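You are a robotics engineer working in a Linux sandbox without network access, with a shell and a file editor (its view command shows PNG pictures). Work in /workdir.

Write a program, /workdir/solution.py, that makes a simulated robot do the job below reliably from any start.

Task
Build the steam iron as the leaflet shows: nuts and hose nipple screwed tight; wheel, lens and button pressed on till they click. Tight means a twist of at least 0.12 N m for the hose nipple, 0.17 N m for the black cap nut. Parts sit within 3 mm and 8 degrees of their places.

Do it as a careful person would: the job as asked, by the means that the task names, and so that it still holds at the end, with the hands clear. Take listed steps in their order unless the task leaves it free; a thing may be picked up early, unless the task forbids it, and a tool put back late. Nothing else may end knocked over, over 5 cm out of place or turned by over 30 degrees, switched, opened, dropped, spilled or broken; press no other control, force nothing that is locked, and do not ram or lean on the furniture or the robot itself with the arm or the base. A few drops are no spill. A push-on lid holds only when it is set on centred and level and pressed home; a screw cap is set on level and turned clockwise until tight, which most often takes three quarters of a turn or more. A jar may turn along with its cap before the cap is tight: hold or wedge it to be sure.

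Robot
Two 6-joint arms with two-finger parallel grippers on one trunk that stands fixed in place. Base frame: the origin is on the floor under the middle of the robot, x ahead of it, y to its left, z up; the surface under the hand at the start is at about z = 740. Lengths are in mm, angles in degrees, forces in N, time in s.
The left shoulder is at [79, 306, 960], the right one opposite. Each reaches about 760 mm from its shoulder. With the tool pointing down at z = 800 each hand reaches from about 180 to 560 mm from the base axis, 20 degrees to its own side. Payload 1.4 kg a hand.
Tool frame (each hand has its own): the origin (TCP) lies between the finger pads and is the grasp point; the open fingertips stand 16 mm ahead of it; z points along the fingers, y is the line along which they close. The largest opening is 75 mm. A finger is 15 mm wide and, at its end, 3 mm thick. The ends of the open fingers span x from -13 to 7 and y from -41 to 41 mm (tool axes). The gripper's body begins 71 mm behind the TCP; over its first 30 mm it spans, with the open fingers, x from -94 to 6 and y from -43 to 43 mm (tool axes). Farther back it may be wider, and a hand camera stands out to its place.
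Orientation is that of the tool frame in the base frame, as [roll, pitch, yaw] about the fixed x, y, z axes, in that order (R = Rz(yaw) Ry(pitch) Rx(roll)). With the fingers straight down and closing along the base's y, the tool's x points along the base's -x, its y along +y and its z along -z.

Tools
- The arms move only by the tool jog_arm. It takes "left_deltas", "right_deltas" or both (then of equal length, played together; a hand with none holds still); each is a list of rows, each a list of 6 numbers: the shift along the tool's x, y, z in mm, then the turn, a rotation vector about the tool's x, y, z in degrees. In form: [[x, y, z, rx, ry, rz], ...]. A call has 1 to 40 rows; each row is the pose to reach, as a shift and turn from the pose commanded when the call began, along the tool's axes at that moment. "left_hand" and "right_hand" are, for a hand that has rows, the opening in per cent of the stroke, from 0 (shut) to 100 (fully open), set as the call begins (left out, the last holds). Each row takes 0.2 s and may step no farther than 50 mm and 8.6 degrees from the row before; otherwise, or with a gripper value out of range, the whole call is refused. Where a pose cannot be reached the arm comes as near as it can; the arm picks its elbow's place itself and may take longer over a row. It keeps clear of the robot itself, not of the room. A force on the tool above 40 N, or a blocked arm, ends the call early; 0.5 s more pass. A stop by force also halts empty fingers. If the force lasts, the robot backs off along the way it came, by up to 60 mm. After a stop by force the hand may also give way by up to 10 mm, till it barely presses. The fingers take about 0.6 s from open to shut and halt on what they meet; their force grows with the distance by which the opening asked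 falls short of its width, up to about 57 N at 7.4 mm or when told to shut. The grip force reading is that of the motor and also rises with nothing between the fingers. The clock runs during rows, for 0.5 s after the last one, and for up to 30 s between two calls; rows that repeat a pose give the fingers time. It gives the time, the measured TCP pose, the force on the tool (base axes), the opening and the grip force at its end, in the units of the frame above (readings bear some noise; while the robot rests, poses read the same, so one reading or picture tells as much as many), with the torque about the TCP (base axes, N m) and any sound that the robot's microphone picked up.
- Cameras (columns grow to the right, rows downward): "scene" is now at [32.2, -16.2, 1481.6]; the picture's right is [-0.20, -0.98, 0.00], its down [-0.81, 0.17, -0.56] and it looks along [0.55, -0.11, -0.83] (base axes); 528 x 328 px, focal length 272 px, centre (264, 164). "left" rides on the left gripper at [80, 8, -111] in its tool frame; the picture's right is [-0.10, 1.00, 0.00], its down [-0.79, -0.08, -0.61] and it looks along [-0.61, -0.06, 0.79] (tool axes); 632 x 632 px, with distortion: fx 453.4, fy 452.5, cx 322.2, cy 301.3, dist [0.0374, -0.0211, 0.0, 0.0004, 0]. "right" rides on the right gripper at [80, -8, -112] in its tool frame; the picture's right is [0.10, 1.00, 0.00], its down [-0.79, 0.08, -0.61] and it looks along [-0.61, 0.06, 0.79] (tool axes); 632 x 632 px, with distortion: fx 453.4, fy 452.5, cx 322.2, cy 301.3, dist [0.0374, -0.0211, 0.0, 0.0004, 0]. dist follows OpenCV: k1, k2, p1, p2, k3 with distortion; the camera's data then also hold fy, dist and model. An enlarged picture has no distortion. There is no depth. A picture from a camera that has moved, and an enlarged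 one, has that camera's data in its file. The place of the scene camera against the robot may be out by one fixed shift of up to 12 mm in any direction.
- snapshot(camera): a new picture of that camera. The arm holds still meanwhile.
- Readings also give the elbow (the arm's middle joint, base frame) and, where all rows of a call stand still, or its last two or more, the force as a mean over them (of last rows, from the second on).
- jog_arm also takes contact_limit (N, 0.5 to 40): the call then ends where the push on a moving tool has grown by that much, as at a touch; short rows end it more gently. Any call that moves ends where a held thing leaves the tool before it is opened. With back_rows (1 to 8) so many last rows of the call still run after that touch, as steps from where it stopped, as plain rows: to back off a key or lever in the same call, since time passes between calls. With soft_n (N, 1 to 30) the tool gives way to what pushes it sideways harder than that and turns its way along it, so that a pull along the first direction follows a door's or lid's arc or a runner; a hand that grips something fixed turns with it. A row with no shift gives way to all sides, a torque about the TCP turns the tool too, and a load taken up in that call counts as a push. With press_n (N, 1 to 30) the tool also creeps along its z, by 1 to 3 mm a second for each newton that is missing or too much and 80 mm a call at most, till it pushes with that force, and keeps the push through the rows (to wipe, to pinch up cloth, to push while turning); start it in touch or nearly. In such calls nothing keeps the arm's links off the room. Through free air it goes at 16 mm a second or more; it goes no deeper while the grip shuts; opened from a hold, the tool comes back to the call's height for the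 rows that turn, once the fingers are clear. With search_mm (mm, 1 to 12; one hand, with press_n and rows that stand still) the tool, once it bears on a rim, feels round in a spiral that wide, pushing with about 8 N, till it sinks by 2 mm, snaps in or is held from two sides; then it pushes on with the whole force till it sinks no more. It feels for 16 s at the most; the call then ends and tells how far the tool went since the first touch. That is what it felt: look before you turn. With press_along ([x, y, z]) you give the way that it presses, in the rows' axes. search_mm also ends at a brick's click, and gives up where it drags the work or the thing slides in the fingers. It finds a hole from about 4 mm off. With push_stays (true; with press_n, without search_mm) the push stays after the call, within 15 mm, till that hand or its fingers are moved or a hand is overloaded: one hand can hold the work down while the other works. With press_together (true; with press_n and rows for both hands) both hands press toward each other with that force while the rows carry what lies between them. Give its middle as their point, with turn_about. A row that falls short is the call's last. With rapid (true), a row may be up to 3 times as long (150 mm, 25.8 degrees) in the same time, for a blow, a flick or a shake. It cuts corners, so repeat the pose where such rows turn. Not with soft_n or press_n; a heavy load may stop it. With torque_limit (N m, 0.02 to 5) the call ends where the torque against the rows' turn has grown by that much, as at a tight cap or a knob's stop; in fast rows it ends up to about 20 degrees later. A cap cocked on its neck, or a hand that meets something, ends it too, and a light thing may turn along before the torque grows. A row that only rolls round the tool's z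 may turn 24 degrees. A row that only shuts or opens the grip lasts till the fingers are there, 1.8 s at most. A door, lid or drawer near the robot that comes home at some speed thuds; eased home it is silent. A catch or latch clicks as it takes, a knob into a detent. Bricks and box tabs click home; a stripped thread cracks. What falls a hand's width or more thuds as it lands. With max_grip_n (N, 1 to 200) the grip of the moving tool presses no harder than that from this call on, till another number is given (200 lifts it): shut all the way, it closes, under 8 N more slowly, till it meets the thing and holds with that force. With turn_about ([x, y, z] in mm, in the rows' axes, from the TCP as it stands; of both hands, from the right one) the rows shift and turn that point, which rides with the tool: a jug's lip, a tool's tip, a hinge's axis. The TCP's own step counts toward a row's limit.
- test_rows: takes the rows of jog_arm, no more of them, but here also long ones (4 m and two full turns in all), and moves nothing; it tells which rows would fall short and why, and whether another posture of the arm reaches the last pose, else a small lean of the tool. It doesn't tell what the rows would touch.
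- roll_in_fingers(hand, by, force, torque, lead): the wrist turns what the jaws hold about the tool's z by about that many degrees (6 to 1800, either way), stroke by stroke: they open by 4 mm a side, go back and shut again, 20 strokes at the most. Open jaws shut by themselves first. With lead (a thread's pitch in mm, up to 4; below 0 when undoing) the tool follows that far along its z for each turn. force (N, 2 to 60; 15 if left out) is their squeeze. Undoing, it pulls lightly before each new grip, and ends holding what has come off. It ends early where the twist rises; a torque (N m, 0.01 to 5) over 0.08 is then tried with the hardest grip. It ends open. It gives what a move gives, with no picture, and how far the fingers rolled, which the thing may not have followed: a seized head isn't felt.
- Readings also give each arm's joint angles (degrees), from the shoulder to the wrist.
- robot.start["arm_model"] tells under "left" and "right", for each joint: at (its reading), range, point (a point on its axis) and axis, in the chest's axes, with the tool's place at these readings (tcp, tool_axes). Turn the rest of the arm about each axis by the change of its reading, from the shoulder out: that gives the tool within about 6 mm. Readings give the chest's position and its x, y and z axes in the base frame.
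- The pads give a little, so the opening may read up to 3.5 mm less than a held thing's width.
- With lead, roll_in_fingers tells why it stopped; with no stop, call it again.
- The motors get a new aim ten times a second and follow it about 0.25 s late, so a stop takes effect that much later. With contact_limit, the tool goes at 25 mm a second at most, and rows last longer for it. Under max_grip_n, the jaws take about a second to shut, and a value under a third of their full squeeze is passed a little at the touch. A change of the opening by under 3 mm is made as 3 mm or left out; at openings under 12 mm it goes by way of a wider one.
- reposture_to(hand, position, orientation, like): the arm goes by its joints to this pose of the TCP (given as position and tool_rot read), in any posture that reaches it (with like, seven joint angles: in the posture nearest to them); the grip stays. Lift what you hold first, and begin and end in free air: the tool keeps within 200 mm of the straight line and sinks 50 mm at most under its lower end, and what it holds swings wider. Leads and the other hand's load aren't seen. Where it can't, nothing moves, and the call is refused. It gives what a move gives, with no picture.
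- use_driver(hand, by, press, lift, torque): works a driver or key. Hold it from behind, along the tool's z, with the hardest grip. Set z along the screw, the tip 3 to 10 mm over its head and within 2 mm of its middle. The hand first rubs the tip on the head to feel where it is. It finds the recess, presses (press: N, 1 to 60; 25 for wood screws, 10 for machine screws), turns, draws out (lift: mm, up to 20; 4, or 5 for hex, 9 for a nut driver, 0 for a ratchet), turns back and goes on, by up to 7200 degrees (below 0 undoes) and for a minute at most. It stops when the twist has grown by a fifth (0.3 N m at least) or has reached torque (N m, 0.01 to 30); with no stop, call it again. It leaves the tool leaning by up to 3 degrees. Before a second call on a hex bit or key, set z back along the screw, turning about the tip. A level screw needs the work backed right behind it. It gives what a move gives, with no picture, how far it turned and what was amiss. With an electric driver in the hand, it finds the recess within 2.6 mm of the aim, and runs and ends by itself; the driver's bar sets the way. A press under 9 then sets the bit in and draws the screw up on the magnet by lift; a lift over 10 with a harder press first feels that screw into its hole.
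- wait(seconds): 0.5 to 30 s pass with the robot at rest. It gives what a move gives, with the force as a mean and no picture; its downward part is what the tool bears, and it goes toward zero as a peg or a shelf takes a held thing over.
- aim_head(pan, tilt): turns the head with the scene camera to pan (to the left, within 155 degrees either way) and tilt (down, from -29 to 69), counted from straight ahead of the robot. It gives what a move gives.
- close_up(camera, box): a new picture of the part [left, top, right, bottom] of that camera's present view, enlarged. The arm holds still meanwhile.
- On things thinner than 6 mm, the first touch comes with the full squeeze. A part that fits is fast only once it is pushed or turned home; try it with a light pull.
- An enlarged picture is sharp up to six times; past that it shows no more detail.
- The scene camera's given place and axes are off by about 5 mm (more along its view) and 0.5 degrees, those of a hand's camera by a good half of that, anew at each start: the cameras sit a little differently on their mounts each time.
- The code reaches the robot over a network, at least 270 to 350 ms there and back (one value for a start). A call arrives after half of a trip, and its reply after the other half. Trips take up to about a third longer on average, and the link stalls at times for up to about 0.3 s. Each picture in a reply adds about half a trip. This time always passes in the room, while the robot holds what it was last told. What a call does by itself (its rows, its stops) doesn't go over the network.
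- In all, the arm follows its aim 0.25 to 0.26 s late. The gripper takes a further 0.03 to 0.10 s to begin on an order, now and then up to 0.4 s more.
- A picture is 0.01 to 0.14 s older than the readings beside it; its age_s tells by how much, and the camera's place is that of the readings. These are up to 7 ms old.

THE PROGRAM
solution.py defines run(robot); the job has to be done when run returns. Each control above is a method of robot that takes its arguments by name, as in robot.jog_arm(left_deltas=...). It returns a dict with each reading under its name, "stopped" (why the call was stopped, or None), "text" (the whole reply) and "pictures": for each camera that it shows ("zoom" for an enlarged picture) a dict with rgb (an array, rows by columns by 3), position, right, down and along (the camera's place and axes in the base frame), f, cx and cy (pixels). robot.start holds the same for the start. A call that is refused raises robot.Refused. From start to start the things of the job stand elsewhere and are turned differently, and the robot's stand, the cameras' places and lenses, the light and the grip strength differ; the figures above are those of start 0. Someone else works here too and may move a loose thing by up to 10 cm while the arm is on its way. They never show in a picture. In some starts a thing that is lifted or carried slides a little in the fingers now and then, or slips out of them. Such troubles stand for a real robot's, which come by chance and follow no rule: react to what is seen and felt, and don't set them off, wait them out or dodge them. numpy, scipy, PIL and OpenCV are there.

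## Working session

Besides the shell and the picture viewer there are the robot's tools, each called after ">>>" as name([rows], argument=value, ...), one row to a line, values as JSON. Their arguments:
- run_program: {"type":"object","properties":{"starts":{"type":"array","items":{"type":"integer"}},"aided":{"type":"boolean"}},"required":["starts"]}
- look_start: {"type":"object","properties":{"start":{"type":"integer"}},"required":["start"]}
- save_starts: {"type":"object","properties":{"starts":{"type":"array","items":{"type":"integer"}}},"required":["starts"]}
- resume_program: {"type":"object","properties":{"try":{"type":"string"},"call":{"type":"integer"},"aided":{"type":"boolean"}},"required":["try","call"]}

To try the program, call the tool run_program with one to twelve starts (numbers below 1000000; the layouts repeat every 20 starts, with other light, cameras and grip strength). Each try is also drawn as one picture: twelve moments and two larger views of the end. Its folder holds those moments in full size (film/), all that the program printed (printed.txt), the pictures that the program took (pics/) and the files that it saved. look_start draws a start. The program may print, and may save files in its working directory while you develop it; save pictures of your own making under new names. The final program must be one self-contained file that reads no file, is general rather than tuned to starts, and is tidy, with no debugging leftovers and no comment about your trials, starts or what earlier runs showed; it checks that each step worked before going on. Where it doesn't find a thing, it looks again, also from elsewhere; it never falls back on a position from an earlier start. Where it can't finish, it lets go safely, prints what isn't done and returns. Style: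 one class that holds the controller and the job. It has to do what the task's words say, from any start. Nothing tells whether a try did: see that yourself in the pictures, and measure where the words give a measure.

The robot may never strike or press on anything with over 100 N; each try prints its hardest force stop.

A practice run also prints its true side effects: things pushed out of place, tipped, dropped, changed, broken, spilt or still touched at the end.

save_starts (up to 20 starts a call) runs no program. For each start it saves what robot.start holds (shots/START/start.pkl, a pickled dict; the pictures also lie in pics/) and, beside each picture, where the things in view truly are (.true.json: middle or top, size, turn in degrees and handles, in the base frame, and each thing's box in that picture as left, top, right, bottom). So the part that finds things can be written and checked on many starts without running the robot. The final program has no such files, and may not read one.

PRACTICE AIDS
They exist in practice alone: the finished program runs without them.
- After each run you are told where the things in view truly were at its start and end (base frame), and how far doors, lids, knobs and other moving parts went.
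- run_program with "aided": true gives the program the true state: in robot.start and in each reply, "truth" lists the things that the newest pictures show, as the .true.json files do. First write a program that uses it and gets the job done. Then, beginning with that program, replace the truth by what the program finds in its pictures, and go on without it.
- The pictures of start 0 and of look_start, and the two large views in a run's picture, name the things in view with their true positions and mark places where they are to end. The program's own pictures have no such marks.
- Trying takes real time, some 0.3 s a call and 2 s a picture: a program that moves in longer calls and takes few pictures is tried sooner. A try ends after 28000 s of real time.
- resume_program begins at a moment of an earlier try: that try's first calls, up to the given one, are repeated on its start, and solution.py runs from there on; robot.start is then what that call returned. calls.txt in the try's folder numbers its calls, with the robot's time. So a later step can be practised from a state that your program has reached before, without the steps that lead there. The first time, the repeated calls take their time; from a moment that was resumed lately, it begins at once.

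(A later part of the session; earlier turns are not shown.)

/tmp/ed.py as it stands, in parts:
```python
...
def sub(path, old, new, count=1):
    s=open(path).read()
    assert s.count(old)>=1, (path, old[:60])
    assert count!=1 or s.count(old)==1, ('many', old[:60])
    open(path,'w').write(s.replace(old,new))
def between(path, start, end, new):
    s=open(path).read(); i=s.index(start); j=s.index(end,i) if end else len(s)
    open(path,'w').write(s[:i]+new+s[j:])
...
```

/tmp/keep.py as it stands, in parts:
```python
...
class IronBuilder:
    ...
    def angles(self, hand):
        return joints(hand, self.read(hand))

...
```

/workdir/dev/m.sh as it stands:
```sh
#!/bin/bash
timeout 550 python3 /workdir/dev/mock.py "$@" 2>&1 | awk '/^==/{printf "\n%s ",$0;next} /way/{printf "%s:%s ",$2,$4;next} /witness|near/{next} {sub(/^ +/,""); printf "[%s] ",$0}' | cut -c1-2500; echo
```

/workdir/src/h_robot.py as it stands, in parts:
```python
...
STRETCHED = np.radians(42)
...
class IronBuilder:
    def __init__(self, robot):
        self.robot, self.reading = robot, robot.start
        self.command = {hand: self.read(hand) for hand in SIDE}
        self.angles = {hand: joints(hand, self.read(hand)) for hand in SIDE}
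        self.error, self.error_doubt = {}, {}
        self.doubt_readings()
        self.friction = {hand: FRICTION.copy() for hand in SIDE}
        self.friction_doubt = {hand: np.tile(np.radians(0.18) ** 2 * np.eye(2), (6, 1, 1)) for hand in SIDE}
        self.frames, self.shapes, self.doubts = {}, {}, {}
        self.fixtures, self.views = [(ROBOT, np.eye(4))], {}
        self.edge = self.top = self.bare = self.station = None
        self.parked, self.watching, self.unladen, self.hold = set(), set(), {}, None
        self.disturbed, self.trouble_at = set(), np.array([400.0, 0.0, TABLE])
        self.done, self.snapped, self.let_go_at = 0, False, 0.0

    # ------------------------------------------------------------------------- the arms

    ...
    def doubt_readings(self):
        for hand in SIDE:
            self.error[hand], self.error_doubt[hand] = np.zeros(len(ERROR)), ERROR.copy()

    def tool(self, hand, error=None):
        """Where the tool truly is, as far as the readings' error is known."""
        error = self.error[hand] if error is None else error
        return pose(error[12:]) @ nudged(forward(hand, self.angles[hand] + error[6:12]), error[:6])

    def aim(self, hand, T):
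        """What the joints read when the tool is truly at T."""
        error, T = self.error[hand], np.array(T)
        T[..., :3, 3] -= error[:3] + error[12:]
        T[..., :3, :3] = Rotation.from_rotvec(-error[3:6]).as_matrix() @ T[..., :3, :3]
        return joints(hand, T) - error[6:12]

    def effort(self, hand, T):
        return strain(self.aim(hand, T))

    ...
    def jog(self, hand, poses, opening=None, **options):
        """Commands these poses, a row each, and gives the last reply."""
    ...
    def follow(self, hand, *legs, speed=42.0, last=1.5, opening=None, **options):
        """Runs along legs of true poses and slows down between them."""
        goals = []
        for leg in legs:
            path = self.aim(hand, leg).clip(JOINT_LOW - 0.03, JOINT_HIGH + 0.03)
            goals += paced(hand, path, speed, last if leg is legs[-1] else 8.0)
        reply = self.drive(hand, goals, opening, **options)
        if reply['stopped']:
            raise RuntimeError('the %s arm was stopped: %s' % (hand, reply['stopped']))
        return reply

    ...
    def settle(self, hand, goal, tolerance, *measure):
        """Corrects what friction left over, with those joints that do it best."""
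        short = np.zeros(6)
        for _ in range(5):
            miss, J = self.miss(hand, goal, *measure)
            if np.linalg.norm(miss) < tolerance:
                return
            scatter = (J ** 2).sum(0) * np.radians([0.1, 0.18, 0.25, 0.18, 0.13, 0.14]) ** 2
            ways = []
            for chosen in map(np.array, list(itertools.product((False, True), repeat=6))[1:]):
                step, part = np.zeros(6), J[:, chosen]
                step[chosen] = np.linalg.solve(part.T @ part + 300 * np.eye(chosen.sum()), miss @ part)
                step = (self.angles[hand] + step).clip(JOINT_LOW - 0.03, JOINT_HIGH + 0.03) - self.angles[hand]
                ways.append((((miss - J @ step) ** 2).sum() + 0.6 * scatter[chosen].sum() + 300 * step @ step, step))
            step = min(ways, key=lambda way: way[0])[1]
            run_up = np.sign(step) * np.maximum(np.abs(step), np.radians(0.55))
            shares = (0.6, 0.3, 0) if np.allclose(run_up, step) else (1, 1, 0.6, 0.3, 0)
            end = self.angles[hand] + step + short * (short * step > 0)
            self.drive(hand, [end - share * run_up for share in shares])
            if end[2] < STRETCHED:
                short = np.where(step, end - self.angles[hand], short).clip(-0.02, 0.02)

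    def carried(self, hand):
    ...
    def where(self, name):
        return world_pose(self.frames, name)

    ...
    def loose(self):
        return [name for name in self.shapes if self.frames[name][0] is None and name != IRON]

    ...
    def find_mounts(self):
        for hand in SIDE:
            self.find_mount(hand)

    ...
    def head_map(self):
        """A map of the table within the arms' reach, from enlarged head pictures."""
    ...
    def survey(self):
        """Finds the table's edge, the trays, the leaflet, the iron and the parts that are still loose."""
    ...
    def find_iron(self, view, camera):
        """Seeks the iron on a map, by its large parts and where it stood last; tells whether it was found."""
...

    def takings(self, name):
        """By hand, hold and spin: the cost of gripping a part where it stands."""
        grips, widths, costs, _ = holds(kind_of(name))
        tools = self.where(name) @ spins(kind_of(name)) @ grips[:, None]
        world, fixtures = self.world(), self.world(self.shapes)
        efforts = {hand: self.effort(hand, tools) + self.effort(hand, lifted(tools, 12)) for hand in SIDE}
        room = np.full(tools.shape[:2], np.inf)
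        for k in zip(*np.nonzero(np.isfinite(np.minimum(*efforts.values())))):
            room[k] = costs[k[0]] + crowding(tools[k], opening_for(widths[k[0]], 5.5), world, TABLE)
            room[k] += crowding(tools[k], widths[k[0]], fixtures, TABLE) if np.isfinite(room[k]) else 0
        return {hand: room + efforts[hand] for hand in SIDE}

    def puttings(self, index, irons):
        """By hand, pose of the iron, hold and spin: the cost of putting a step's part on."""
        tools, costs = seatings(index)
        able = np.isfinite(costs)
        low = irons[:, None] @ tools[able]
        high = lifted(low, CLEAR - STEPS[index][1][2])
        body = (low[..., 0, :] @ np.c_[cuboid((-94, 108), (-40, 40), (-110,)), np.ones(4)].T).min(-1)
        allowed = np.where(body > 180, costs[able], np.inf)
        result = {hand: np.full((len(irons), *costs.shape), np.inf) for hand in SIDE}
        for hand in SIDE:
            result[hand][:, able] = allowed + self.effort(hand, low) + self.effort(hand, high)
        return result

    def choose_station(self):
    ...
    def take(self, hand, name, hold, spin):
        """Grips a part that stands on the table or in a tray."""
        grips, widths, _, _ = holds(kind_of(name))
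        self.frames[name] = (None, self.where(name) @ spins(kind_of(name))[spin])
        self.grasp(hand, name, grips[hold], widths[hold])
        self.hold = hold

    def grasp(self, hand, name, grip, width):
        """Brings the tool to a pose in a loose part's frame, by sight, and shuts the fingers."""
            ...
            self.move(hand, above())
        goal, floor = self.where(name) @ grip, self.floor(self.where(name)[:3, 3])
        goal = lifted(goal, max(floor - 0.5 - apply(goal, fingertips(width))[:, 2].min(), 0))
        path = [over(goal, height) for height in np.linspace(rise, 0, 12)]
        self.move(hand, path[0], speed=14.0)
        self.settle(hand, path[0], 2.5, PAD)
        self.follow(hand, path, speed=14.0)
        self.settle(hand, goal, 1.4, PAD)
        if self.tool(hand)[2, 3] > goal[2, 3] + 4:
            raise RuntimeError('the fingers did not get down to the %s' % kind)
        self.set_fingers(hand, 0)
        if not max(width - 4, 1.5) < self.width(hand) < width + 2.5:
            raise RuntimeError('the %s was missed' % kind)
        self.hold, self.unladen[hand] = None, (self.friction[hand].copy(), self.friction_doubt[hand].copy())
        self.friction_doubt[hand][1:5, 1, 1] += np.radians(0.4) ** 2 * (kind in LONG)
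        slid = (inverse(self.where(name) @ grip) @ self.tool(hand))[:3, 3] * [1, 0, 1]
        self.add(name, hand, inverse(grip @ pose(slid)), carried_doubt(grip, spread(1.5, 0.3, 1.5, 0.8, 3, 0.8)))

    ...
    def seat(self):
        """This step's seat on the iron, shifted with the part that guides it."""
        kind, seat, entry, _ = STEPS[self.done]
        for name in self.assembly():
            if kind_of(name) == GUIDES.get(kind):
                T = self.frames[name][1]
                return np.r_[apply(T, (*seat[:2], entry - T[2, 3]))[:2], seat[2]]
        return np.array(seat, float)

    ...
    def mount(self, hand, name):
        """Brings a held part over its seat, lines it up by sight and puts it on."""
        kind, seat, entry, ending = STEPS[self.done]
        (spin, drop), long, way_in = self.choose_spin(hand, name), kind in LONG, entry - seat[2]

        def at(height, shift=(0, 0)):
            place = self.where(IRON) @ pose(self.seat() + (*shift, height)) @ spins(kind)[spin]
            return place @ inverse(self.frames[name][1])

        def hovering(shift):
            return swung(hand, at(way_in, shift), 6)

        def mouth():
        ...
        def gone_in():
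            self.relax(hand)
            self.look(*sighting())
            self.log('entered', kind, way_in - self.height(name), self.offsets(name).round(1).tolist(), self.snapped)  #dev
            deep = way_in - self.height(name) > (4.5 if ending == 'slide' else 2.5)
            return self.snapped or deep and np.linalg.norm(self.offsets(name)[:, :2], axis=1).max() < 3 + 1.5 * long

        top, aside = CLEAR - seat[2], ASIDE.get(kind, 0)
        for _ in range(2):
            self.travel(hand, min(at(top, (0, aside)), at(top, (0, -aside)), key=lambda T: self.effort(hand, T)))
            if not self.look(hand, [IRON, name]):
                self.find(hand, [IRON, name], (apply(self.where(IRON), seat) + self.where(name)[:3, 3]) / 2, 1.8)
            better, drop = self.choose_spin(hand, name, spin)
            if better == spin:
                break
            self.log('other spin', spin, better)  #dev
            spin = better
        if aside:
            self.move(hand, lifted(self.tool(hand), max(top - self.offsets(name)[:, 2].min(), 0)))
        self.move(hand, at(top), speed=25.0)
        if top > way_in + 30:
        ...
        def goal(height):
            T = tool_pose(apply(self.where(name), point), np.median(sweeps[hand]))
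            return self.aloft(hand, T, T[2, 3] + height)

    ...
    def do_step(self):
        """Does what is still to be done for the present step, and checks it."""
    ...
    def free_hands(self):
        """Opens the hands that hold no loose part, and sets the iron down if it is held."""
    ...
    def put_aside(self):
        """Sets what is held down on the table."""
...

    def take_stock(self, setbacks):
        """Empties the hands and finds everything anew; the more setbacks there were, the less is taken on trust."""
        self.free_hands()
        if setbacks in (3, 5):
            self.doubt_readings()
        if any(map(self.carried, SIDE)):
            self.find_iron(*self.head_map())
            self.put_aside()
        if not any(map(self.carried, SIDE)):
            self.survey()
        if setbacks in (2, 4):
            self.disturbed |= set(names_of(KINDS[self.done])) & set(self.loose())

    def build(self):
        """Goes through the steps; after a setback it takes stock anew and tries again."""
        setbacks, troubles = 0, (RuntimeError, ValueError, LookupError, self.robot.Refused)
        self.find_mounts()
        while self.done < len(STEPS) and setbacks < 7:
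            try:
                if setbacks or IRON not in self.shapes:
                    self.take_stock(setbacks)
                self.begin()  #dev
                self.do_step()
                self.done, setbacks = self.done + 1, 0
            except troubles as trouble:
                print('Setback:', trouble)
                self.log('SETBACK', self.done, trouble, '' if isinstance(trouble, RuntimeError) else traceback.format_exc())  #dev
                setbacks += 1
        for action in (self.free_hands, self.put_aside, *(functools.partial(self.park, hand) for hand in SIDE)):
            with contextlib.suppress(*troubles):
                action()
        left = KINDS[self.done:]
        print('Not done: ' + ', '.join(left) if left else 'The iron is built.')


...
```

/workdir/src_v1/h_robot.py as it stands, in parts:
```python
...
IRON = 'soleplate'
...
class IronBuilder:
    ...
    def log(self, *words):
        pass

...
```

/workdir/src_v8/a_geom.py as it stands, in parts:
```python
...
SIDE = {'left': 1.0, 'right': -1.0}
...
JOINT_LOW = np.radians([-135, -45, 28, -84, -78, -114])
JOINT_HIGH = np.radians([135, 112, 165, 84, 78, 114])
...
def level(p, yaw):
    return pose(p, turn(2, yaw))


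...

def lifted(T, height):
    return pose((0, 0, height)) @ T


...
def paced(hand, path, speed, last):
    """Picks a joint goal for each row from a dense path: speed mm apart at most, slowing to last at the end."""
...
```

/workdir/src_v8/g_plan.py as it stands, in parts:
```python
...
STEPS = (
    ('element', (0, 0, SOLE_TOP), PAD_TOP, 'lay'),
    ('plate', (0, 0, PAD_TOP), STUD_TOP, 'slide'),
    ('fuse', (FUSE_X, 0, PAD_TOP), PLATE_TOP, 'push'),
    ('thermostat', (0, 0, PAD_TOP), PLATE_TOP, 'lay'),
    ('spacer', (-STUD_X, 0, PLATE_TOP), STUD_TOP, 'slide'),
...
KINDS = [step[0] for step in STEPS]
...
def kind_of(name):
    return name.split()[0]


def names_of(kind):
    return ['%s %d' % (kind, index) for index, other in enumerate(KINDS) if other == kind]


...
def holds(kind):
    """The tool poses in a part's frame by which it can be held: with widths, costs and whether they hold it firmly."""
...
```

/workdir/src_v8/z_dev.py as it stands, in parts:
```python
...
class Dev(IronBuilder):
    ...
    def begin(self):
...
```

```bash
cd /workdir && python3 - <<'EOF'
import sys; sys.path.insert(0,'/tmp')
from ed import *
sub(A,'''def lifted(T, height):''','''def bounded(q):
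    """Joint angles brought to their limits; an overstretched arm keeps its direction and the tool its slant."""
    lack = np.clip(JOINT_LOW[2] - 0.03 - q[..., 2:3], 0, None)
    return (q + lack * [0, -0.49, 1, -0.51, 0, 0]).clip(JOINT_LOW - 0.03, JOINT_HIGH + 0.03)


def lifted(T, height):''')
sub(H,'''            path = self.aim(hand, leg).clip(JOINT_LOW - 0.03, JOINT_HIGH + 0.03)
            goals += paced(hand, path, speed, last if leg is legs[-1] else 8.0)
''','''            goals += paced(hand, bounded(self.aim(hand, leg)), speed, last if leg is legs[-1] else 8.0)
''')
sub(H,'''        """Corrects what friction left over, with those joints that do it best."""
        short = np.zeros(6)
''','''        """Corrects what friction left over, with those joints that do it best; those that keep short are led farther."""
        short = lag = np.zeros(6)
''')
sub(H,'''            if end[2] < STRETCHED:
                short = np.where(step, end - self.angles[hand], short).clip(-0.02, 0.02)
''','''            earlier, lag = lag, (end - self.angles[hand]).clip(-0.02, 0.02)
            trust = 1.0 if end[2] < STRETCHED else 0.6 * (lag * earlier > 0)
            short, lag = np.where(step, trust * lag, short), np.where(step, lag, earlier)
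''')
sub(H,'''        if self.tool(hand)[2, 3] > goal[2, 3] + 4:
''','''        for _ in range(2):
            if 2.5 < self.tool(hand)[2, 3] - goal[2, 3] < 10:
                self.jog(hand, [lifted(self.command[hand], goal[2, 3] - self.tool(hand)[2, 3])] * 2)
        if self.tool(hand)[2, 3] > goal[2, 3] + 4:
''')
sub(H,'''        self.done, self.snapped, self.let_go_at = 0, False, 0.0
''','''        self.done, self.snapped, self.let_go_at = 0, False, 0.0
        self.way, self.failed = (), []
''')
sub(H,'''    def takings(self, name):''','''    def distrust(self, stage, kind, hand):
        """By hold: what it costs to try again what has gone wrong more than once in this step."""
        costs = np.zeros(len(holds(kind)[0]))
        for count, hold in enumerate(way[3] for way in self.failed if way[:3] == (stage, kind, hand)):
            costs += count ** 2
            costs[hold] += 2 * count
        return costs

    def takings(self, name):''')
sub(H,'''        return {hand: room + efforts[hand] for hand in SIDE}
''','''        return {hand: room + efforts[hand] + self.distrust('take', kind_of(name), hand)[:, None] for hand in SIDE}
''')
sub(H,'''            result[hand][:, able] = allowed + self.effort(hand, low) + self.effort(hand, high)
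''','''            result[hand][:, able] = allowed + self.effort(hand, low) + self.effort(hand, high)
            result[hand] += self.distrust('put', KINDS[index], hand)[:, None]
''')
sub(H,'''        self.grasp(hand, name, grips[hold], widths[hold])
        self.hold = hold
''','''        self.way = ('take', kind_of(name), hand, hold)
        self.grasp(hand, name, grips[hold], widths[hold])
        self.hold = hold
''')
sub(H,'''        kind, seat, entry, ending = STEPS[self.done]
        (spin, drop), long''','''        kind, seat, entry, ending = STEPS[self.done]
        self.way = ('put', kind, hand, self.hold)
        (spin, drop), long''')
sub(H,'''                T = self.frames[name][1]
                place = level(seat''','''                if ending == 'snap' and not self.snapped:
                    print('The %s was pressed home, but no click was heard.' % kind)
                T = self.frames[name][1]
                place = level(seat''')
between(H,'''    def take_stock(self, setbacks):''','''        for action in (self.free_hands''','''    def take_stock(self):
        """Empties the hands and finds everything anew; the more setbacks there were, the less is taken on trust."""
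        self.free_hands()
        if len(self.failed) in (3, 5):
            self.doubt_readings()
        if any(map(self.carried, SIDE)):
            self.find_iron(*self.head_map())
            self.put_aside()
        if not any(map(self.carried, SIDE)):
            self.survey()
        if len(self.failed) in (2, 4):
            self.disturbed |= set(names_of(KINDS[self.done])) & set(self.loose())

    def build(self):
        """Goes through the steps; after a setback it takes stock anew and tries again."""
        troubles = RuntimeError, ValueError, LookupError, self.robot.Refused
        self.find_mounts()
        while self.done < len(STEPS) and len(self.failed) < 8:
            try:
                self.way = ()
                if self.failed or IRON not in self.shapes:
                    self.take_stock()
                self.begin()  #dev
                self.do_step()
                self.done, self.failed = self.done + 1, []
            except troubles as trouble:
                print('Setback:', trouble)
                self.log('SETBACK', self.done, trouble, self.way, '' if isinstance(trouble, RuntimeError) else traceback.format_exc())  #dev
                self.failed.append(self.way)
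''')
EOF
grep -n "def choose_spin" -A8 src/h_robot.py | head -12; ./mk.sh; dev/m.sh 2 6
```

```text
989:    def choose_spin(self, hand, name, present=None):
990-        """How a held part is best turned about its seat, as it lies in the fingers, and where it is let go."""
991-        kind, iron = KINDS[self.done], self.where(IRON)
992-        planned, width = self.puttings(self.done, iron[None])[hand][0, self.hold], holds(kind)[1][self.hold]
993-        ways = [(np.inf,)]
994-        for spin in np.flatnonzero(np.isfinite(planned)):
995-            T = pose(self.seat()) @ spins(kind)[spin] @ inverse(self.frames[name][1])
996-            meant, (cost, drop) = seatings(self.done)[0][self.hold, spin], seating(self.done, T, width)
997-            slid, turned = np.linalg.norm(gap(meant, T).reshape(2, 3), axis=1)
2640 solution.py

== 2 [shift 5.5 left 6 30] element:5.7 plate:3.4 fuse:1.7 thermostat:4.9 spacer:0.9 spacer:0.8 cover:4.4 wheel:0.6 lens:0.8 nipple:0.1 post:0.5 post:0.0 handle:0.9 washer:4.5 washer:1.6 nut:0.1 nut:0.1 button:0.8 [The iron is built.] [cpu 25.976654767990112] 
== 6 [shift 6.1 right 750 30] [stop inf ] [stop 15.4 left 6 [540.0, 450.0]] [rake [802.3, 211.1, 740.0] [-52.8, 39.6, 0.0] 6 [(2, 56, 19), (4, 50, 16), (6, 43, 13), (8, 33, 10), (10, 14, 7)] 14] [stop 12.4 left 17 [540.0, -150.0]] element:7.7 plate:5.1 fuse:5.5 thermostat:1.7 spacer:1.8 spacer:4.7 cover:inf [stop 21.2 right 148 [510.0, -630.0]] cover:5.9 wheel:1.9 lens:1.2 nipple:2.5 post:0.5 post:0.0 handle:2.3 washer:1.7 washer:1.2 nut:0.6 nut:3.2 button:1.4 [The iron is built.] [cpu 30.864266395568848] 
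```

```bash
cd /workdir && for s in $(seq 126 137); do echo "== $s $(tail -1 runs/024_start$s/calls.txt)"; cut -c1-110 runs/024_start$s/printed.txt | uniq -c; done; df -h /workdir | tail -1
```

```text
== 126 546 1247.0 s jog_arm
      1 Setback: the fingers did not get down to the soleplate
      7 Setback: the soleplate or the fuse is not seen where it was
      1 Not done: fuse, thermostat, spacer, spacer, cover, wheel, lens, nipple, post, post, handle, washer, washer, nu
== 127 1259 2461.9 s jog_arm
      1 Setback: the spacer did not go on
      1 The iron is built.
== 128 1096 2346.4 s jog_arm
      1 Setback: the left arm was stopped: stopped in row 5 (left hand): the held thing left the tool; the commanded p
      1 Setback: the nut is not seen where it was
      1 The iron is built.
== 129 1048 2141.3 s jog_arm
      1 Setback: the seat of the cover cannot be reached with this hold
      1 The iron is built.
== 130 1026 2115.7 s jog_arm
      1 The iron is built.
== 131 293 640.0 s jog_arm
      1 Setback: the left arm was stopped: stopped in row 16 (left hand): the held thing left the tool; the commanded 
      6 Setback: the fingers did not get down to the element
      1 Not done: element, plate, fuse, thermostat, spacer, spacer, cover, wheel, lens, nipple, post, post, handle, wa
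== 132 1127 2219.4 s jog_arm
      2 Setback: the soleplate or the nipple is not seen where it was
      2 Setback: the soleplate or the washer is not seen where it was
      1 Setback: the washer was missed
      4 Setback: the soleplate or the washer is not seen where it was
      1 Not done: washer, nut, nut, button
== 133 1080 2391.3 s jog_arm
      1 Setback: the element is not seen where it was
      1 The iron is built.
== 134 999 2082.7 s jog_arm
      1 Setback: the spacer is not seen where it was
      1 The iron is built.
== 135 1138 2370.2 s jog_arm
      1 Setback: something keeps the fuse from its seat
      1 Setback: the thermostat is not seen where it was
      1 The iron is built.
== 136 1034 2131.0 s jog_arm
      1 Setback: the cover was missed
      1 The iron is built.
== 137 967 2057.7 s jog_arm
      1 The iron is built.
/dev/vda        252G   14G   68G  17% /
```

>>> run_program(starts=[126,128,131,132,138,139,140,141,142,143,144,145])

```text
start 126: the program ran to its end; ended at 1518 s after 752 calls; force stops 0; side effects: none; picture: runs/030_start126/film.png
truly, at the start (base frame, mm): soleplate middle [588.0, -114.0, 811.0], turned -139.0 degrees; heating element middle [662.0, 270.0, 755.0], turned -84.0 degrees; pressure plate middle [570.0, 271.0, 748.0], turned -84.0 degrees; thermostat middle [791.0, 192.0, 763.0], turned -16.0 degrees; thermal fuse middle [594.0, 155.0, 754.0], turned -84.0 degrees; steel cover middle [674.0, -435.0, 771.0], turned -94.0 degrees; cork handle middle [566.0, -403.0, 758.0], turned -94.0 degrees; white spacer middle [497.0, 311.0, 752.0], turned -84.0 degrees; handle post middle [490.0, -342.0, 766.0], turned -94.0 degrees; washer middle [469.0, -466.0, 753.0], turned -94.0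 degrees; white spacer middle [442.0, 306.0, 752.0], turned -84.0 degrees; handle post middle [486.0, -402.0, 766.0], turned -94.0 degrees; black cap nut middle [447.0, 231.0, 753.0], turned 96.0 degrees; black cap nut middle [455.0, 156.0, 753.0], turned 96.0 degrees; thermostat wheel middle [525.0, 143.0, 751.0], turned 96.0 degrees; yellow lamp lens middle [508.0, 207.0, 750.0], turned 96.0 degrees
truly, at the end (base frame, mm): soleplate middle [419.0, -106.0, 811.0], turned -90.0 degrees; steel cover middle [420.0, -108.0, 782.0], turned -90.0 degrees; cork handle middle [566.0, -403.0, 758.0], turned -94.0 degrees; handle post middle [490.0, -342.0, 766.0], turned -94.0 degrees; washer middle [469.0, -466.0, 753.0], turned -94.0 degrees; handle post middle [486.0, -402.0, 766.0], turned -94.0 degrees; washer middle [466.0, -518.0, 753.0], turned -94.0 degrees; black cap nut middle [447.0, 231.0, 753.0], turned 96.0 degrees; black cap nut middle [455.0, 156.0, 753.0], turned 96.0 degrees; thermostat wheel middle [420.0, -118.0, 807.0], turned 112.0 degrees; hose nipple middle [553.0, -523.0, 758.0], turned 86.0 degrees
Setback: the fingers did not get down to the soleplate
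Setback: 33 is not a number from 1 to 30
Setback: 33 is not a number from 1 to 30
Setback: 33 is not a number from 1 to 30
Setback: 33 is not a number from 1 to 30
Setback: 33 is not a number from 1 to 30
Setback: 33 is not a number from 1 to 30
Setback: 33 is not a number from 1 to 30
Setback: 33 is not a number from 1 to 30
Not done: wheel, lens, nipple, post, post, handle, washer, washer, nut, nut, button

start 128: the program ran to its end; ended at 2131 s after 993 calls; force stops 0; side effects: none; picture: runs/030_start128/film.png
truly, at the start (base frame, mm): soleplate middle [462.0, -10.0, 811.0], turned 18.0 degrees; heating element middle [521.0, 313.0, 755.0], turned -90.0 degrees; pressure plate middle [416.0, 295.0, 748.0], turned -88.0 degrees; thermostat middle [606.0, 164.0, 763.0], turned 96.0 degrees; thermal fuse middle [433.0, 178.0, 754.0], turned -87.0 degrees; steel cover middle [493.0, -335.0, 771.0], turned -90.0 degrees; cork handle middle [383.0, -310.0, 758.0], turned -90.0 degrees; white spacer middle [346.0, 339.0, 752.0], turned -88.0 degrees; handle post middle [303.0, -255.0, 766.0], turned -90.0 degrees; white spacer middle [291.0, 337.0, 752.0], turned -88.0 degrees; handle post middle [303.0, -315.0, 766.0], turned -90.0 degrees; black cap nut middle [291.0, 262.0, 753.0], turned 92.0 degrees; black cap nut middle [294.0, 187.0, 753.0], turned 92.0 degrees; thermostat wheel middle [363.0, 170.0, 751.0], turned 92.0 degrees; yellow lamp lens middle [350.0, 234.0, 750.0], turned 92.0 degrees; hose nipple middle [379.0, -432.0, 758.0], turned 90.0 degrees
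truly, at the end (base frame, mm): soleplate middle [361.0, 37.0, 811.0], turned -147.0 degrees; steel cover middle [361.0, 36.0, 782.0], turned -148.0 degrees; cork handle middle [359.0, 36.0, 859.0], turned -147.0 degrees; handle post middle [391.0, 56.0, 822.0], turned -134.0 degrees; black cap nut middle [391.0, 56.0, 879.0], turned 16.0 degrees; black cap nut middle [311.0, 5.0, 879.0], turned 149.0 degrees; hose nipple middle [312.0, -35.0, 814.0], turned 128.0 degrees; red steam button middle [414.0, 71.0, 873.0], turned -126.0 degrees; iron cover tray middle [408.0, -339.0, 748.0], turned -90.0 degrees
The iron is built.

start 131: the program ran to its end; ended at 1585 s after 762 calls; force stops 0; side effects: none; picture: runs/030_start131/film.png
truly, at the start (base frame, mm): soleplate middle [498.0, 19.0, 811.0], turned 154.0 degrees; heating element middle [610.0, 309.0, 755.0], turned -88.0 degrees; pressure plate middle [518.0, 317.0, 748.0], turned -88.0 degrees; thermal fuse middle [533.0, 200.0, 754.0], turned -88.0 degrees; steel cover middle [582.0, -232.0, 771.0], turned 89.0 degrees; cork handle middle [500.0, -222.0, 758.0], turned -90.0 degrees; handle post middle [421.0, -166.0, 766.0], turned -90.0 degrees; washer middle [407.0, -291.0, 753.0], turned -90.0 degrees; handle post middle [420.0, -226.0, 766.0], turned -90.0 degrees; washer middle [407.0, -343.0, 753.0], turned -90.0 degrees; black cap nut middle [393.0, 286.0, 753.0], turned 92.0 degrees; black cap nut middle [395.0, 211.0, 753.0], turned 92.0 degrees; thermostat wheel middle [463.0, 193.0, 751.0], turned 92.0 degrees; yellow lamp lens middle [452.0, 258.0, 750.0], turned 92.0 degrees; hose nipple middle [495.0, -343.0, 758.0], turned 90.0 degrees; red steam button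 middle [450.0, 313.0, 750.0], turned 92.0 degrees
truly, at the end (base frame, mm): soleplate middle [385.0, 6.0, 811.0], turned -92.0 degrees; heating element middle [384.0, -8.0, 765.0], turned -92.0 degrees; pressure plate middle [385.0, -6.0, 767.0], turned -92.0 degrees; thermostat middle [741.0, 236.0, 763.0], turned 129.0 degrees; thermal fuse middle [540.0, 199.0, 750.0], turned -98.0 degrees; steel cover middle [582.0, -232.0, 771.0], turned 89.0 degrees; cork handle middle [500.0, -222.0, 758.0], turned -90.0 degrees; handle post middle [421.0, -166.0, 766.0], turned -90.0 degrees; handle post middle [420.0, -226.0, 766.0], turned -90.0 degrees; black cap nut middle [389.0, 288.0, 753.0], turned 91.0 degrees; black cap nut middle [390.0, 213.0, 753.0], turned 91.0 degrees; thermostat wheel middle [459.0, 194.0, 751.0], turned 91.0 degrees; hose nipple middle [495.0, -343.0, 758.0], turned 90.0 degrees
Setback: the element is not seen where it was
Setback: the fuse is not seen where it was
Setback: the fuse is not seen where it was
Setback: the fuse is not seen where it was
Setback: no fuse was found
Setback: the fuse cannot be picked up where it lies
Setback: the fuse cannot be picked up where it lies
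Setback: no fuse was found
Setback: no fuse was found
Not done: fuse, thermostat, spacer, spacer, cover, wheel, lens, nipple, post, post, handle, washer, washer, nut, nut, button

start 132: the program ran to its end; ended at 2254 s after 1093 calls; force stops 0; side effects: none; picture: runs/030_start132/film.png
truly, at the start (base frame, mm): soleplate middle [441.0, 33.0, 811.0], turned -111.0 degrees; heating element middle [530.0, 387.0, 755.0], turned -90.0 degrees; pressure plate middle [438.0, 398.0, 748.0], turned -90.0 degrees; thermal fuse middle [450.0, 280.0, 754.0], turned -90.0 degrees; steel cover middle [512.0, -261.0, 771.0], turned -95.0 degrees; cork handle middle [404.0, -227.0, 758.0], turned -95.0 degrees; handle post middle [329.0, -166.0, 766.0], turned -95.0 degrees; washer middle [306.0, -289.0, 753.0], turned -95.0 degrees; handle post middle [324.0, -225.0, 766.0], turned -95.0 degrees; washer middle [302.0, -341.0, 753.0], turned -95.0 degrees; black cap nut middle [312.0, 370.0, 753.0], turned 90.0 degrees; black cap nut middle [312.0, 295.0, 753.0], turned 90.0 degrees; thermostat wheel middle [380.0, 275.0, 751.0], turned 90.0 degrees; yellow lamp lens middle [370.0, 340.0, 750.0], turned 90.0 degrees; hose nipple middle [390.0, -348.0, 758.0], turned 85.0 degrees; red steam button middle [370.0, 395.0, 750.0], turned 90.0 degrees
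truly, at the end (base frame, mm): soleplate middle [325.0, 5.0, 811.0], turned -94.0 degrees; steel cover middle [325.0, 5.0, 782.0], turned -95.0 degrees; cork handle middle [324.0, 1.0, 859.0], turned -94.0 degrees; handle post middle [321.0, -55.0, 822.0], turned -146.0 degrees; handle post middle [327.0, 39.0, 822.0], turned -133.0 degrees; black cap nut middle [321.0, -55.0, 879.0], turned 150.0 degrees; black cap nut middle [328.0, 40.0, 879.0], turned 5.0 degrees; thermostat wheel middle [326.0, -8.0, 808.0], turned 3.0 degrees; yellow lamp lens middle [331.0, 63.0, 806.0], turned 160.0 degrees; red steam button middle [328.0, 66.0, 873.0], turned 67.0 degrees; iron element tray middle [430.0, 355.0, 748.0], turned -90.0 degrees
Setback: the left arm was stopped: stopped in row 21 (left hand): the held thing left the tool; the commanded pose is now the measured one
The iron is built.

start 138: the program ran to its end; ended at 2263 s after 1071 calls; force stops 0; side effects: none; picture: runs/030_start138/film.png
truly, at the start (base frame, mm): soleplate middle [448.0, 96.0, 811.0], turned -48.0 degrees; heating element middle [511.0, 486.0, 755.0], turned -85.0 degrees; pressure plate middle [418.0, 488.0, 748.0], turned -85.0 degrees; thermostat middle [681.0, 382.0, 763.0], turned 135.0 degrees; steel cover middle [508.0, -239.0, 771.0], turned -94.0 degrees; cork handle middle [400.0, -207.0, 758.0], turned -94.0 degrees; white spacer middle [346.0, 529.0, 752.0], turned -85.0 degrees; handle post middle [324.0, -146.0, 766.0], turned -94.0 degrees; washer middle [303.0, -270.0, 753.0], turned -94.0 degrees; white spacer middle [291.0, 524.0, 752.0], turned -85.0 degrees; handle post middle [320.0, -206.0, 766.0], turned -94.0 degrees; washer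 middle [299.0, -322.0, 753.0], turned -94.0 degrees; black cap nut middle [295.0, 449.0, 753.0], turned 95.0 degrees; black cap nut middle [302.0, 375.0, 753.0], turned 95.0 degrees; thermostat wheel middle [372.0, 361.0, 751.0], turned 95.0 degrees; yellow lamp lens middle [356.0, 425.0, 750.0], turned 95.0 degrees
truly, at the end (base frame, mm): soleplate middle [375.0, 32.0, 811.0], turned -149.0 degrees; steel cover middle [375.0, 31.0, 782.0], turned -150.0 degrees; cork handle middle [373.0, 31.0, 859.0], turned -149.0 degrees; handle post middle [406.0, 50.0, 822.0], turned 155.0 degrees; black cap nut middle [405.0, 50.0, 879.0], turned -158.0 degrees; black cap nut middle [324.0, 1.0, 879.0], turned -66.0 degrees; thermostat wheel middle [366.0, 25.0, 808.0], turned 123.0 degrees; yellow lamp lens middle [426.0, 60.0, 806.0], turned 163.0 degrees; hose nipple middle [324.0, -38.0, 814.0], turned 26.0 degrees; red steam button middle [429.0, 64.0, 873.0], turned 55.0 degrees; iron element tray middle [414.0, 445.0, 748.0], turned -85.0 degrees
Setback: the fingers did not get down to the element
The iron is built.

start 139: the program ran to its end; ended at 2011 s after 982 calls; force stops 0; side effects: none; picture: runs/030_start139/film.png
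truly, at the start (base frame, mm): soleplate middle [375.0, 82.0, 811.0], turned -63.0 degrees; heating element middle [514.0, 414.0, 755.0], turned -85.0 degrees; pressure plate middle [421.0, 416.0, 748.0], turned -85.0 degrees; thermostat middle [478.0, 261.0, 767.0], turned -142.0 degrees; thermal fuse middle [444.0, 301.0, 754.0], turned -85.0 degrees; steel cover middle [526.0, -248.0, 771.0], turned -93.0 degrees; cork handle middle [417.0, -218.0, 758.0], turned -93.0 degrees; handle post middle [340.0, -159.0, 766.0], turned -93.0 degrees; washer middle [321.0, -283.0, 753.0], turned -93.0 degrees; handle post middle [337.0, -219.0, 766.0], turned -93.0 degrees; black cap nut middle [298.0, 378.0, 753.0], turned 95.0 degrees; black cap nut middle [305.0, 303.0, 753.0], turned 95.0 degrees; thermostat wheel middle [375.0, 289.0, 751.0], turned 95.0 degrees; yellow lamp lens middle [359.0, 353.0, 750.0], turned 95.0 degrees; hose nipple middle [407.0, -339.0, 758.0], turned 87.0 degrees; red steam button middle [354.0, 408.0, 750.0], turned 95.0 degrees
truly, at the end (base frame, mm): soleplate middle [356.0, 47.0, 811.0], turned -136.0 degrees; steel cover middle [355.0, 46.0, 782.0], turned -137.0 degrees; cork handle middle [353.0, 45.0, 859.0], turned -136.0 degrees; handle post middle [381.0, 72.0, 822.0], turned 166.0 degrees; black cap nut middle [381.0, 72.0, 879.0], turned -36.0 degrees; black cap nut middle [313.0, 5.0, 879.0], turned 129.0 degrees; thermostat wheel middle [347.0, 38.0, 808.0], turned -34.0 degrees; yellow lamp lens middle [398.0, 86.0, 806.0], turned 62.0 degrees; hose nipple middle [322.0, -33.0, 814.0], turned 37.0 degrees; red steam button middle [400.0, 90.0, 873.0], turned 58.0 degrees; iron element tray middle [417.0, 373.0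, 748.0], turned -85.0 degrees
The iron is built.

start 140: the program ran to its end; ended at 2293 s after 1112 calls; force stops 0; side effects: none; picture: runs/030_start140/film.png
truly, at the start (base frame, mm): soleplate middle [529.0, -124.0, 811.0], turned -157.0 degrees; heating element middle [615.0, 243.0, 755.0], turned -90.0 degrees; pressure plate middle [522.0, 253.0, 748.0], turned -90.0 degrees; thermostat middle [703.0, 196.0, 763.0], turned 155.0 degrees; steel cover middle [596.0, -439.0, 771.0], turned -88.0 degrees; cork handle middle [486.0, -417.0, 758.0], turned -88.0 degrees; white spacer middle [454.0, 300.0, 752.0], turned -90.0 degrees; handle post middle [404.0, -364.0, 766.0], turned -88.0 degrees; white spacer middle [399.0, 300.0, 752.0], turned -90.0 degrees; handle post middle [406.0, -424.0, 766.0], turned -88.0 degrees; black cap nut middle [397.0, 225.0, 753.0], turned 90.0 degrees; black cap nut middle [397.0, 150.0, 753.0], turned 90.0 degrees; thermostat wheel middle [465.0, 130.0, 751.0], turned 90.0 degrees; yellow lamp lens middle [455.0, 195.0, 750.0], turned 90.0 degrees; iron element tray middle [515.0, 211.0, 748.0], turned -90.0 degrees; iron cover tray middle [512.0, -446.0, 748.0], turned -88.0 degrees
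truly, at the end (base frame, mm): soleplate middle [376.0, -66.0, 811.0], turned -90.0 degrees; steel cover middle [376.0, -68.0, 782.0], turned -91.0 degrees; cork handle middle [376.0, -70.0, 859.0], turned -91.0 degrees; handle post middle [376.0, -31.0, 822.0], turned -54.0 degrees; handle post middle [375.0, -126.0, 822.0], turned -144.0 degrees; black cap nut middle [376.0, -31.0, 879.0], turned -119.0 degrees; black cap nut middle [376.0, -126.0, 879.0], turned 48.0 degrees; thermostat wheel middle [377.0, -80.0, 808.0], turned 29.0 degrees; yellow lamp lens middle [378.0, -9.0, 806.0], turned 140.0 degrees; red steam button middle [377.0, -4.0, 873.0], turned 91.0 degrees
Setback: the spacer is not seen where it was
The iron is built.

start 141: the program ran to its end; ended at 2047 s after 1002 calls; force stops 0; side effects: none; picture: runs/030_start141/film.png
truly, at the start (base frame, mm): soleplate middle [348.0, -3.0, 811.0], turned -11.0 degrees; heating element middle [459.0, 340.0, 755.0], turned -82.0 degrees; pressure plate middle [367.0, 338.0, 748.0], turned -82.0 degrees; thermostat middle [501.0, 235.0, 767.0], turned -69.0 degrees; thermal fuse middle [394.0, 224.0, 754.0], turned -82.0 degrees; steel cover middle [446.0, -254.0, 771.0], turned -84.0 degrees; cork handle middle [334.0, -241.0, 758.0], turned -84.0 degrees; white spacer middle [293.0, 376.0, 752.0], turned -82.0 degrees; handle post middle [248.0, -194.0, 766.0], turned -84.0 degrees; washer middle [249.0, -320.0, 753.0], turned -84.0 degrees; white spacer middle [238.0, 369.0, 752.0], turned -82.0 degrees; handle post middle [255.0, -254.0, 766.0], turned -84.0 degrees; black cap nut middle [245.0, 294.0, 753.0], turned 98.0 degrees; black cap nut middle [255.0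, 220.0, 753.0], turned 98.0 degrees; thermostat wheel middle [326.0, 209.0, 751.0], turned 98.0 degrees; yellow lamp lens middle [307.0, 272.0, 750.0], turned 98.0 degrees
truly, at the end (base frame, mm): soleplate middle [331.0, 57.0, 811.0], turned -138.0 degrees; steel cover middle [330.0, 56.0, 782.0], turned -139.0 degrees; cork handle middle [327.0, 55.0, 859.0], turned -138.0 degrees; handle post middle [357.0, 81.0, 822.0], turned 127.0 degrees; black cap nut middle [357.0, 80.0, 879.0], turned -34.0 degrees; black cap nut middle [286.0, 17.0, 879.0], turned 153.0 degrees; thermostat wheel middle [321.0, 48.0, 808.0], turned -28.0 degrees; yellow lamp lens middle [374.0, 94.0, 806.0], turned 67.0 degrees; hose nipple middle [294.0, -22.0, 814.0], turned 128.0 degrees; red steam button middle [376.0, 98.0, 873.0], turned 61.0 degrees; iron element tray middle [364.0, 295.0, 748.0], turned -82.0 degrees
Setback: the spacer is not seen where it was
The iron is built.

start 142: the program ran to its end; ended at 2091 s after 1004 calls; force stops 0; side effects: none; picture: runs/030_start142/film.png
truly, at the start (base frame, mm): soleplate middle [455.0, 129.0, 811.0], turned -44.0 degrees; heating element middle [565.0, 467.0, 755.0], turned -94.0 degrees; pressure plate middle [475.0, 485.0, 748.0], turned -94.0 degrees; thermal fuse middle [477.0, 367.0, 754.0], turned -94.0 degrees; steel cover middle [551.0, -170.0, 771.0], turned -92.0 degrees; cork handle middle [442.0, -141.0, 758.0], turned -92.0 degrees; white spacer middle [410.0, 538.0, 752.0], turned -94.0 degrees; handle post middle [364.0, -83.0, 766.0], turned -92.0 degrees; washer middle [347.0, -208.0, 753.0], turned -92.0 degrees; white spacer middle [356.0, 542.0, 752.0], turned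 -94.0 degrees; handle post middle [362.0, -143.0, 766.0], turned -92.0 degrees; washer middle [346.0, -260.0, 753.0], turned -92.0 degrees; black cap nut middle [347.0, 467.0, 753.0], turned 86.0 degrees; black cap nut middle [341.0, 393.0, 753.0], turned 86.0 degrees; thermostat wheel middle [407.0, 368.0, 751.0], turned 86.0 degrees; yellow lamp lens middle [402.0, 433.0, 750.0], turned 86.0 degrees
truly, at the end (base frame, mm): soleplate middle [391.0, 82.0, 811.0], turned -145.0 degrees; steel cover middle [391.0, 82.0, 782.0], turned -146.0 degrees; cork handle middle [389.0, 81.0, 859.0], turned -145.0 degrees; handle post middle [420.0, 103.0, 822.0], turned -111.0 degrees; black cap nut middle [342.0, 48.0, 879.0], turned 35.0 degrees; black cap nut middle [420.0, 102.0, 879.0], turned -22.0 degrees; thermostat wheel middle [382.0, 74.0, 808.0], turned -151.0 degrees; hose nipple middle [346.0, 9.0, 814.0], turned 4.0 degrees; red steam button middle [442.0, 118.0, 873.0], turned 52.0 degrees; iron element tray middle [463.0, 443.0, 748.0], turned -94.0 degrees
The iron is built.

start 143: the program ran to its end; ended at 2015 s after 960 calls; force stops 0; side effects: none; picture: runs/030_start143/film.png
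truly, at the start (base frame, mm): soleplate middle [456.0, 44.0, 811.0], turned -137.0 degrees; heating element middle [520.0, 397.0, 755.0], turned -80.0 degrees; pressure plate middle [428.0, 393.0, 748.0], turned -80.0 degrees; thermostat middle [583.0, 269.0, 767.0], turned 142.0 degrees; thermal fuse middle [459.0, 279.0, 754.0], turned -80.0 degrees; steel cover middle [502.0, -248.0, 771.0], turned -83.0 degrees; cork handle middle [390.0, -237.0, 758.0], turned -83.0 degrees; white spacer middle [353.0, 428.0, 752.0], turned -80.0 degrees; handle post middle [304.0, -192.0, 766.0], turned -83.0 degrees; washer middle [306.0, -318.0, 753.0], turned -83.0 degrees; white spacer middle [298.0, 419.0, 752.0], turned -80.0 degrees; handle post middle [311.0, -251.0, 766.0], turned -83.0 degrees; washer middle [313.0, -369.0, 753.0], turned -83.0 degrees; black cap nut middle [308.0, 344.0, 753.0], turned 100.0 degrees; black cap nut middle [321.0, 270.0, 753.0], turned 100.0 degrees; thermostat wheel middle [391.0, 262.0, 751.0], turned 100.0 degrees
truly, at the end (base frame, mm): soleplate middle [365.0, 41.0, 811.0], turned -138.0 degrees; steel cover middle [364.0, 40.0, 782.0], turned -139.0 degrees; cork handle middle [363.0, 39.0, 859.0], turned -138.0 degrees; handle post middle [391.0, 65.0, 822.0], turned -140.0 degrees; black cap nut middle [391.0, 64.0, 879.0], turned -169.0 degrees; black cap nut middle [321.0, 1.0, 879.0], turned 171.0 degrees; thermostat wheel middle [357.0, 32.0, 808.0], turned 60.0 degrees; yellow lamp lens middle [409.0, 79.0, 806.0], turned 128.0 degrees; hose nipple middle [329.0, -38.0, 814.0], turned 51.0 degrees; red steam button middle [412.0, 83.0, 873.0], turned 93.0 degrees; iron element tray middle [427.0, 349.0, 748.0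], turned -80.0 degrees
The iron is built.

start 144: the program ran to its end; ended at 848 s after 462 calls; force stops 0; side effects: none; picture: runs/030_start144/film.png
truly, at the start (base frame, mm): soleplate middle [460.0, 108.0, 811.0], turned -32.0 degrees; heating element middle [533.0, 461.0, 755.0], turned -92.0 degrees; pressure plate middle [441.0, 474.0, 748.0], turned -92.0 degrees; thermal fuse middle [450.0, 356.0, 754.0], turned -92.0 degrees; steel cover middle [480.0, -229.0, 771.0], turned 82.0 degrees; cork handle middle [396.0, -213.0, 758.0], turned -96.0 degrees; handle post middle [323.0, -150.0, 766.0], turned -96.0 degrees; washer middle [297.0, -273.0, 753.0], turned -96.0 degrees; handle post middle [316.0, -209.0, 766.0], turned -96.0 degrees; black cap nut middle [314.0, 450.0, 753.0], turned 88.0 degrees; black cap nut middle [312.0, 375.0, 753.0], turned 88.0 degrees; thermostat wheel middle [380.0, 353.0, 751.0], turned 88.0 degrees; yellow lamp lens middle [371.0, 418.0, 750.0], turned 88.0 degrees; hose nipple middle [379.0, -333.0, 758.0], turned 84.0 degrees; red steam button middle [373.0, 473.0, 750.0], turned 88.0 degrees; iron cover tray middle [418.0, -245.0, 748.0], turned -96.0 degrees
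truly, at the end (base frame, mm): soleplate middle [368.0, 32.0, 811.0], turned -134.0 degrees; heating element middle [359.0, 23.0, 765.0], turned -134.0 degrees; pressure plate middle [359.0, 24.0, 767.0], turned -134.0 degrees; steel cover middle [480.0, -229.0, 771.0], turned 82.0 degrees; cork handle middle [396.0, -213.0, 758.0], turned -96.0 degrees; white spacer middle [374.0, 523.0, 752.0], turned -92.0 degrees; handle post middle [323.0, -150.0, 766.0], turned -96.0 degrees; white spacer middle [319.0, 525.0, 752.0], turned -92.0 degrees; handle post middle [316.0, -209.0, 766.0], turned -96.0 degrees; black cap nut middle [314.0, 450.0, 753.0], turned 88.0 degrees; black cap nut middle [312.0, 375.0, 753.0], turned 88.0 degrees; thermostat wheel middle [380.0, 353.0, 751.0], turned 88.0 degrees; yellow lamp lens middle [371.0, 418.0, 750.0], turned 88.0 degrees; hose nipple middle [379.0, -333.0, 758.0], turned 84.0 degrees; red steam button middle [373.0, 473.0, 750.0], turned 88.0 degrees; iron element tray middle [432.0, 432.0, 748.0], turned -92.0 degrees
Setback: the seat of the fuse cannot be reached with this hold
Setback: the thermostat is not seen where it was
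Setback: no thermostat was found
Setback: no thermostat was found
Setback: no thermostat was found
Setback: no thermostat was found
Setback: no thermostat was found
Setback: no thermostat was found
Setback: no thermostat was found
Not done: thermostat, spacer, spacer, cover, wheel, lens, nipple, post, post, handle, washer, washer, nut, nut, button

start 145: the program ran to its end; ended at 2110 s after 1019 calls; force stops 0; side effects: none; picture: runs/030_start145/film.png
truly, at the start (base frame, mm): soleplate middle [425.0, -13.0, 811.0], turned 66.0 degrees; heating element middle [527.0, 318.0, 755.0], turned -89.0 degrees; pressure plate middle [435.0, 328.0, 748.0], turned -89.0 degrees; thermostat middle [624.0, 330.0, 763.0], turned -64.0 degrees; thermal fuse middle [448.0, 211.0, 754.0], turned -89.0 degrees; steel cover middle [500.0, -344.0, 771.0], turned -89.0 degrees; cork handle middle [389.0, -322.0, 758.0], turned -89.0 degrees; white spacer middle [366.0, 374.0, 752.0], turned -89.0 degrees; handle post middle [308.0, -268.0, 766.0], turned -89.0 degrees; white spacer middle [311.0, 374.0, 752.0], turned -89.0 degrees; handle post middle [309.0, -328.0, 766.0], turned -89.0 degrees; black cap nut middle [309.0, 299.0, 753.0], turned 91.0 degrees; black cap nut middle [310.0, 224.0, 753.0], turned 91.0 degrees; thermostat wheel middle [378.0, 205.0, 751.0], turned 91.0 degrees; yellow lamp lens middle [368.0, 269.0, 750.0], turned 91.0 degrees; hose nipple middle [387.0, -443.0, 758.0], turned 91.0 degrees
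truly, at the end (base frame, mm): soleplate middle [349.0, 48.0, 811.0], turned -135.0 degrees; steel cover middle [350.0, 48.0, 782.0], turned -136.0 degrees; cork handle middle [346.0, 46.0, 859.0], turned -135.0 degrees; handle post middle [374.0, 72.0, 822.0], turned -180.0 degrees; washer middle [373.0, 73.0, 868.0], turned -154.0 degrees; black cap nut middle [374.0, 72.0, 879.0], turned -39.0 degrees; black cap nut middle [307.0, 5.0, 879.0], turned -30.0 degrees; thermostat wheel middle [341.0, 38.0, 808.0], turned 61.0 degrees; yellow lamp lens middle [392.0, 88.0, 806.0], turned 68.0 degrees; hose nipple middle [317.0, -32.0, 814.0], turned 69.0 degrees; red steam button middle [393.0, 92.0, 873.0], turned 62.0 degrees; iron cover tray middle [415.0, -351.0, 748.0], turned -89.0 degrees
The iron is built.
```

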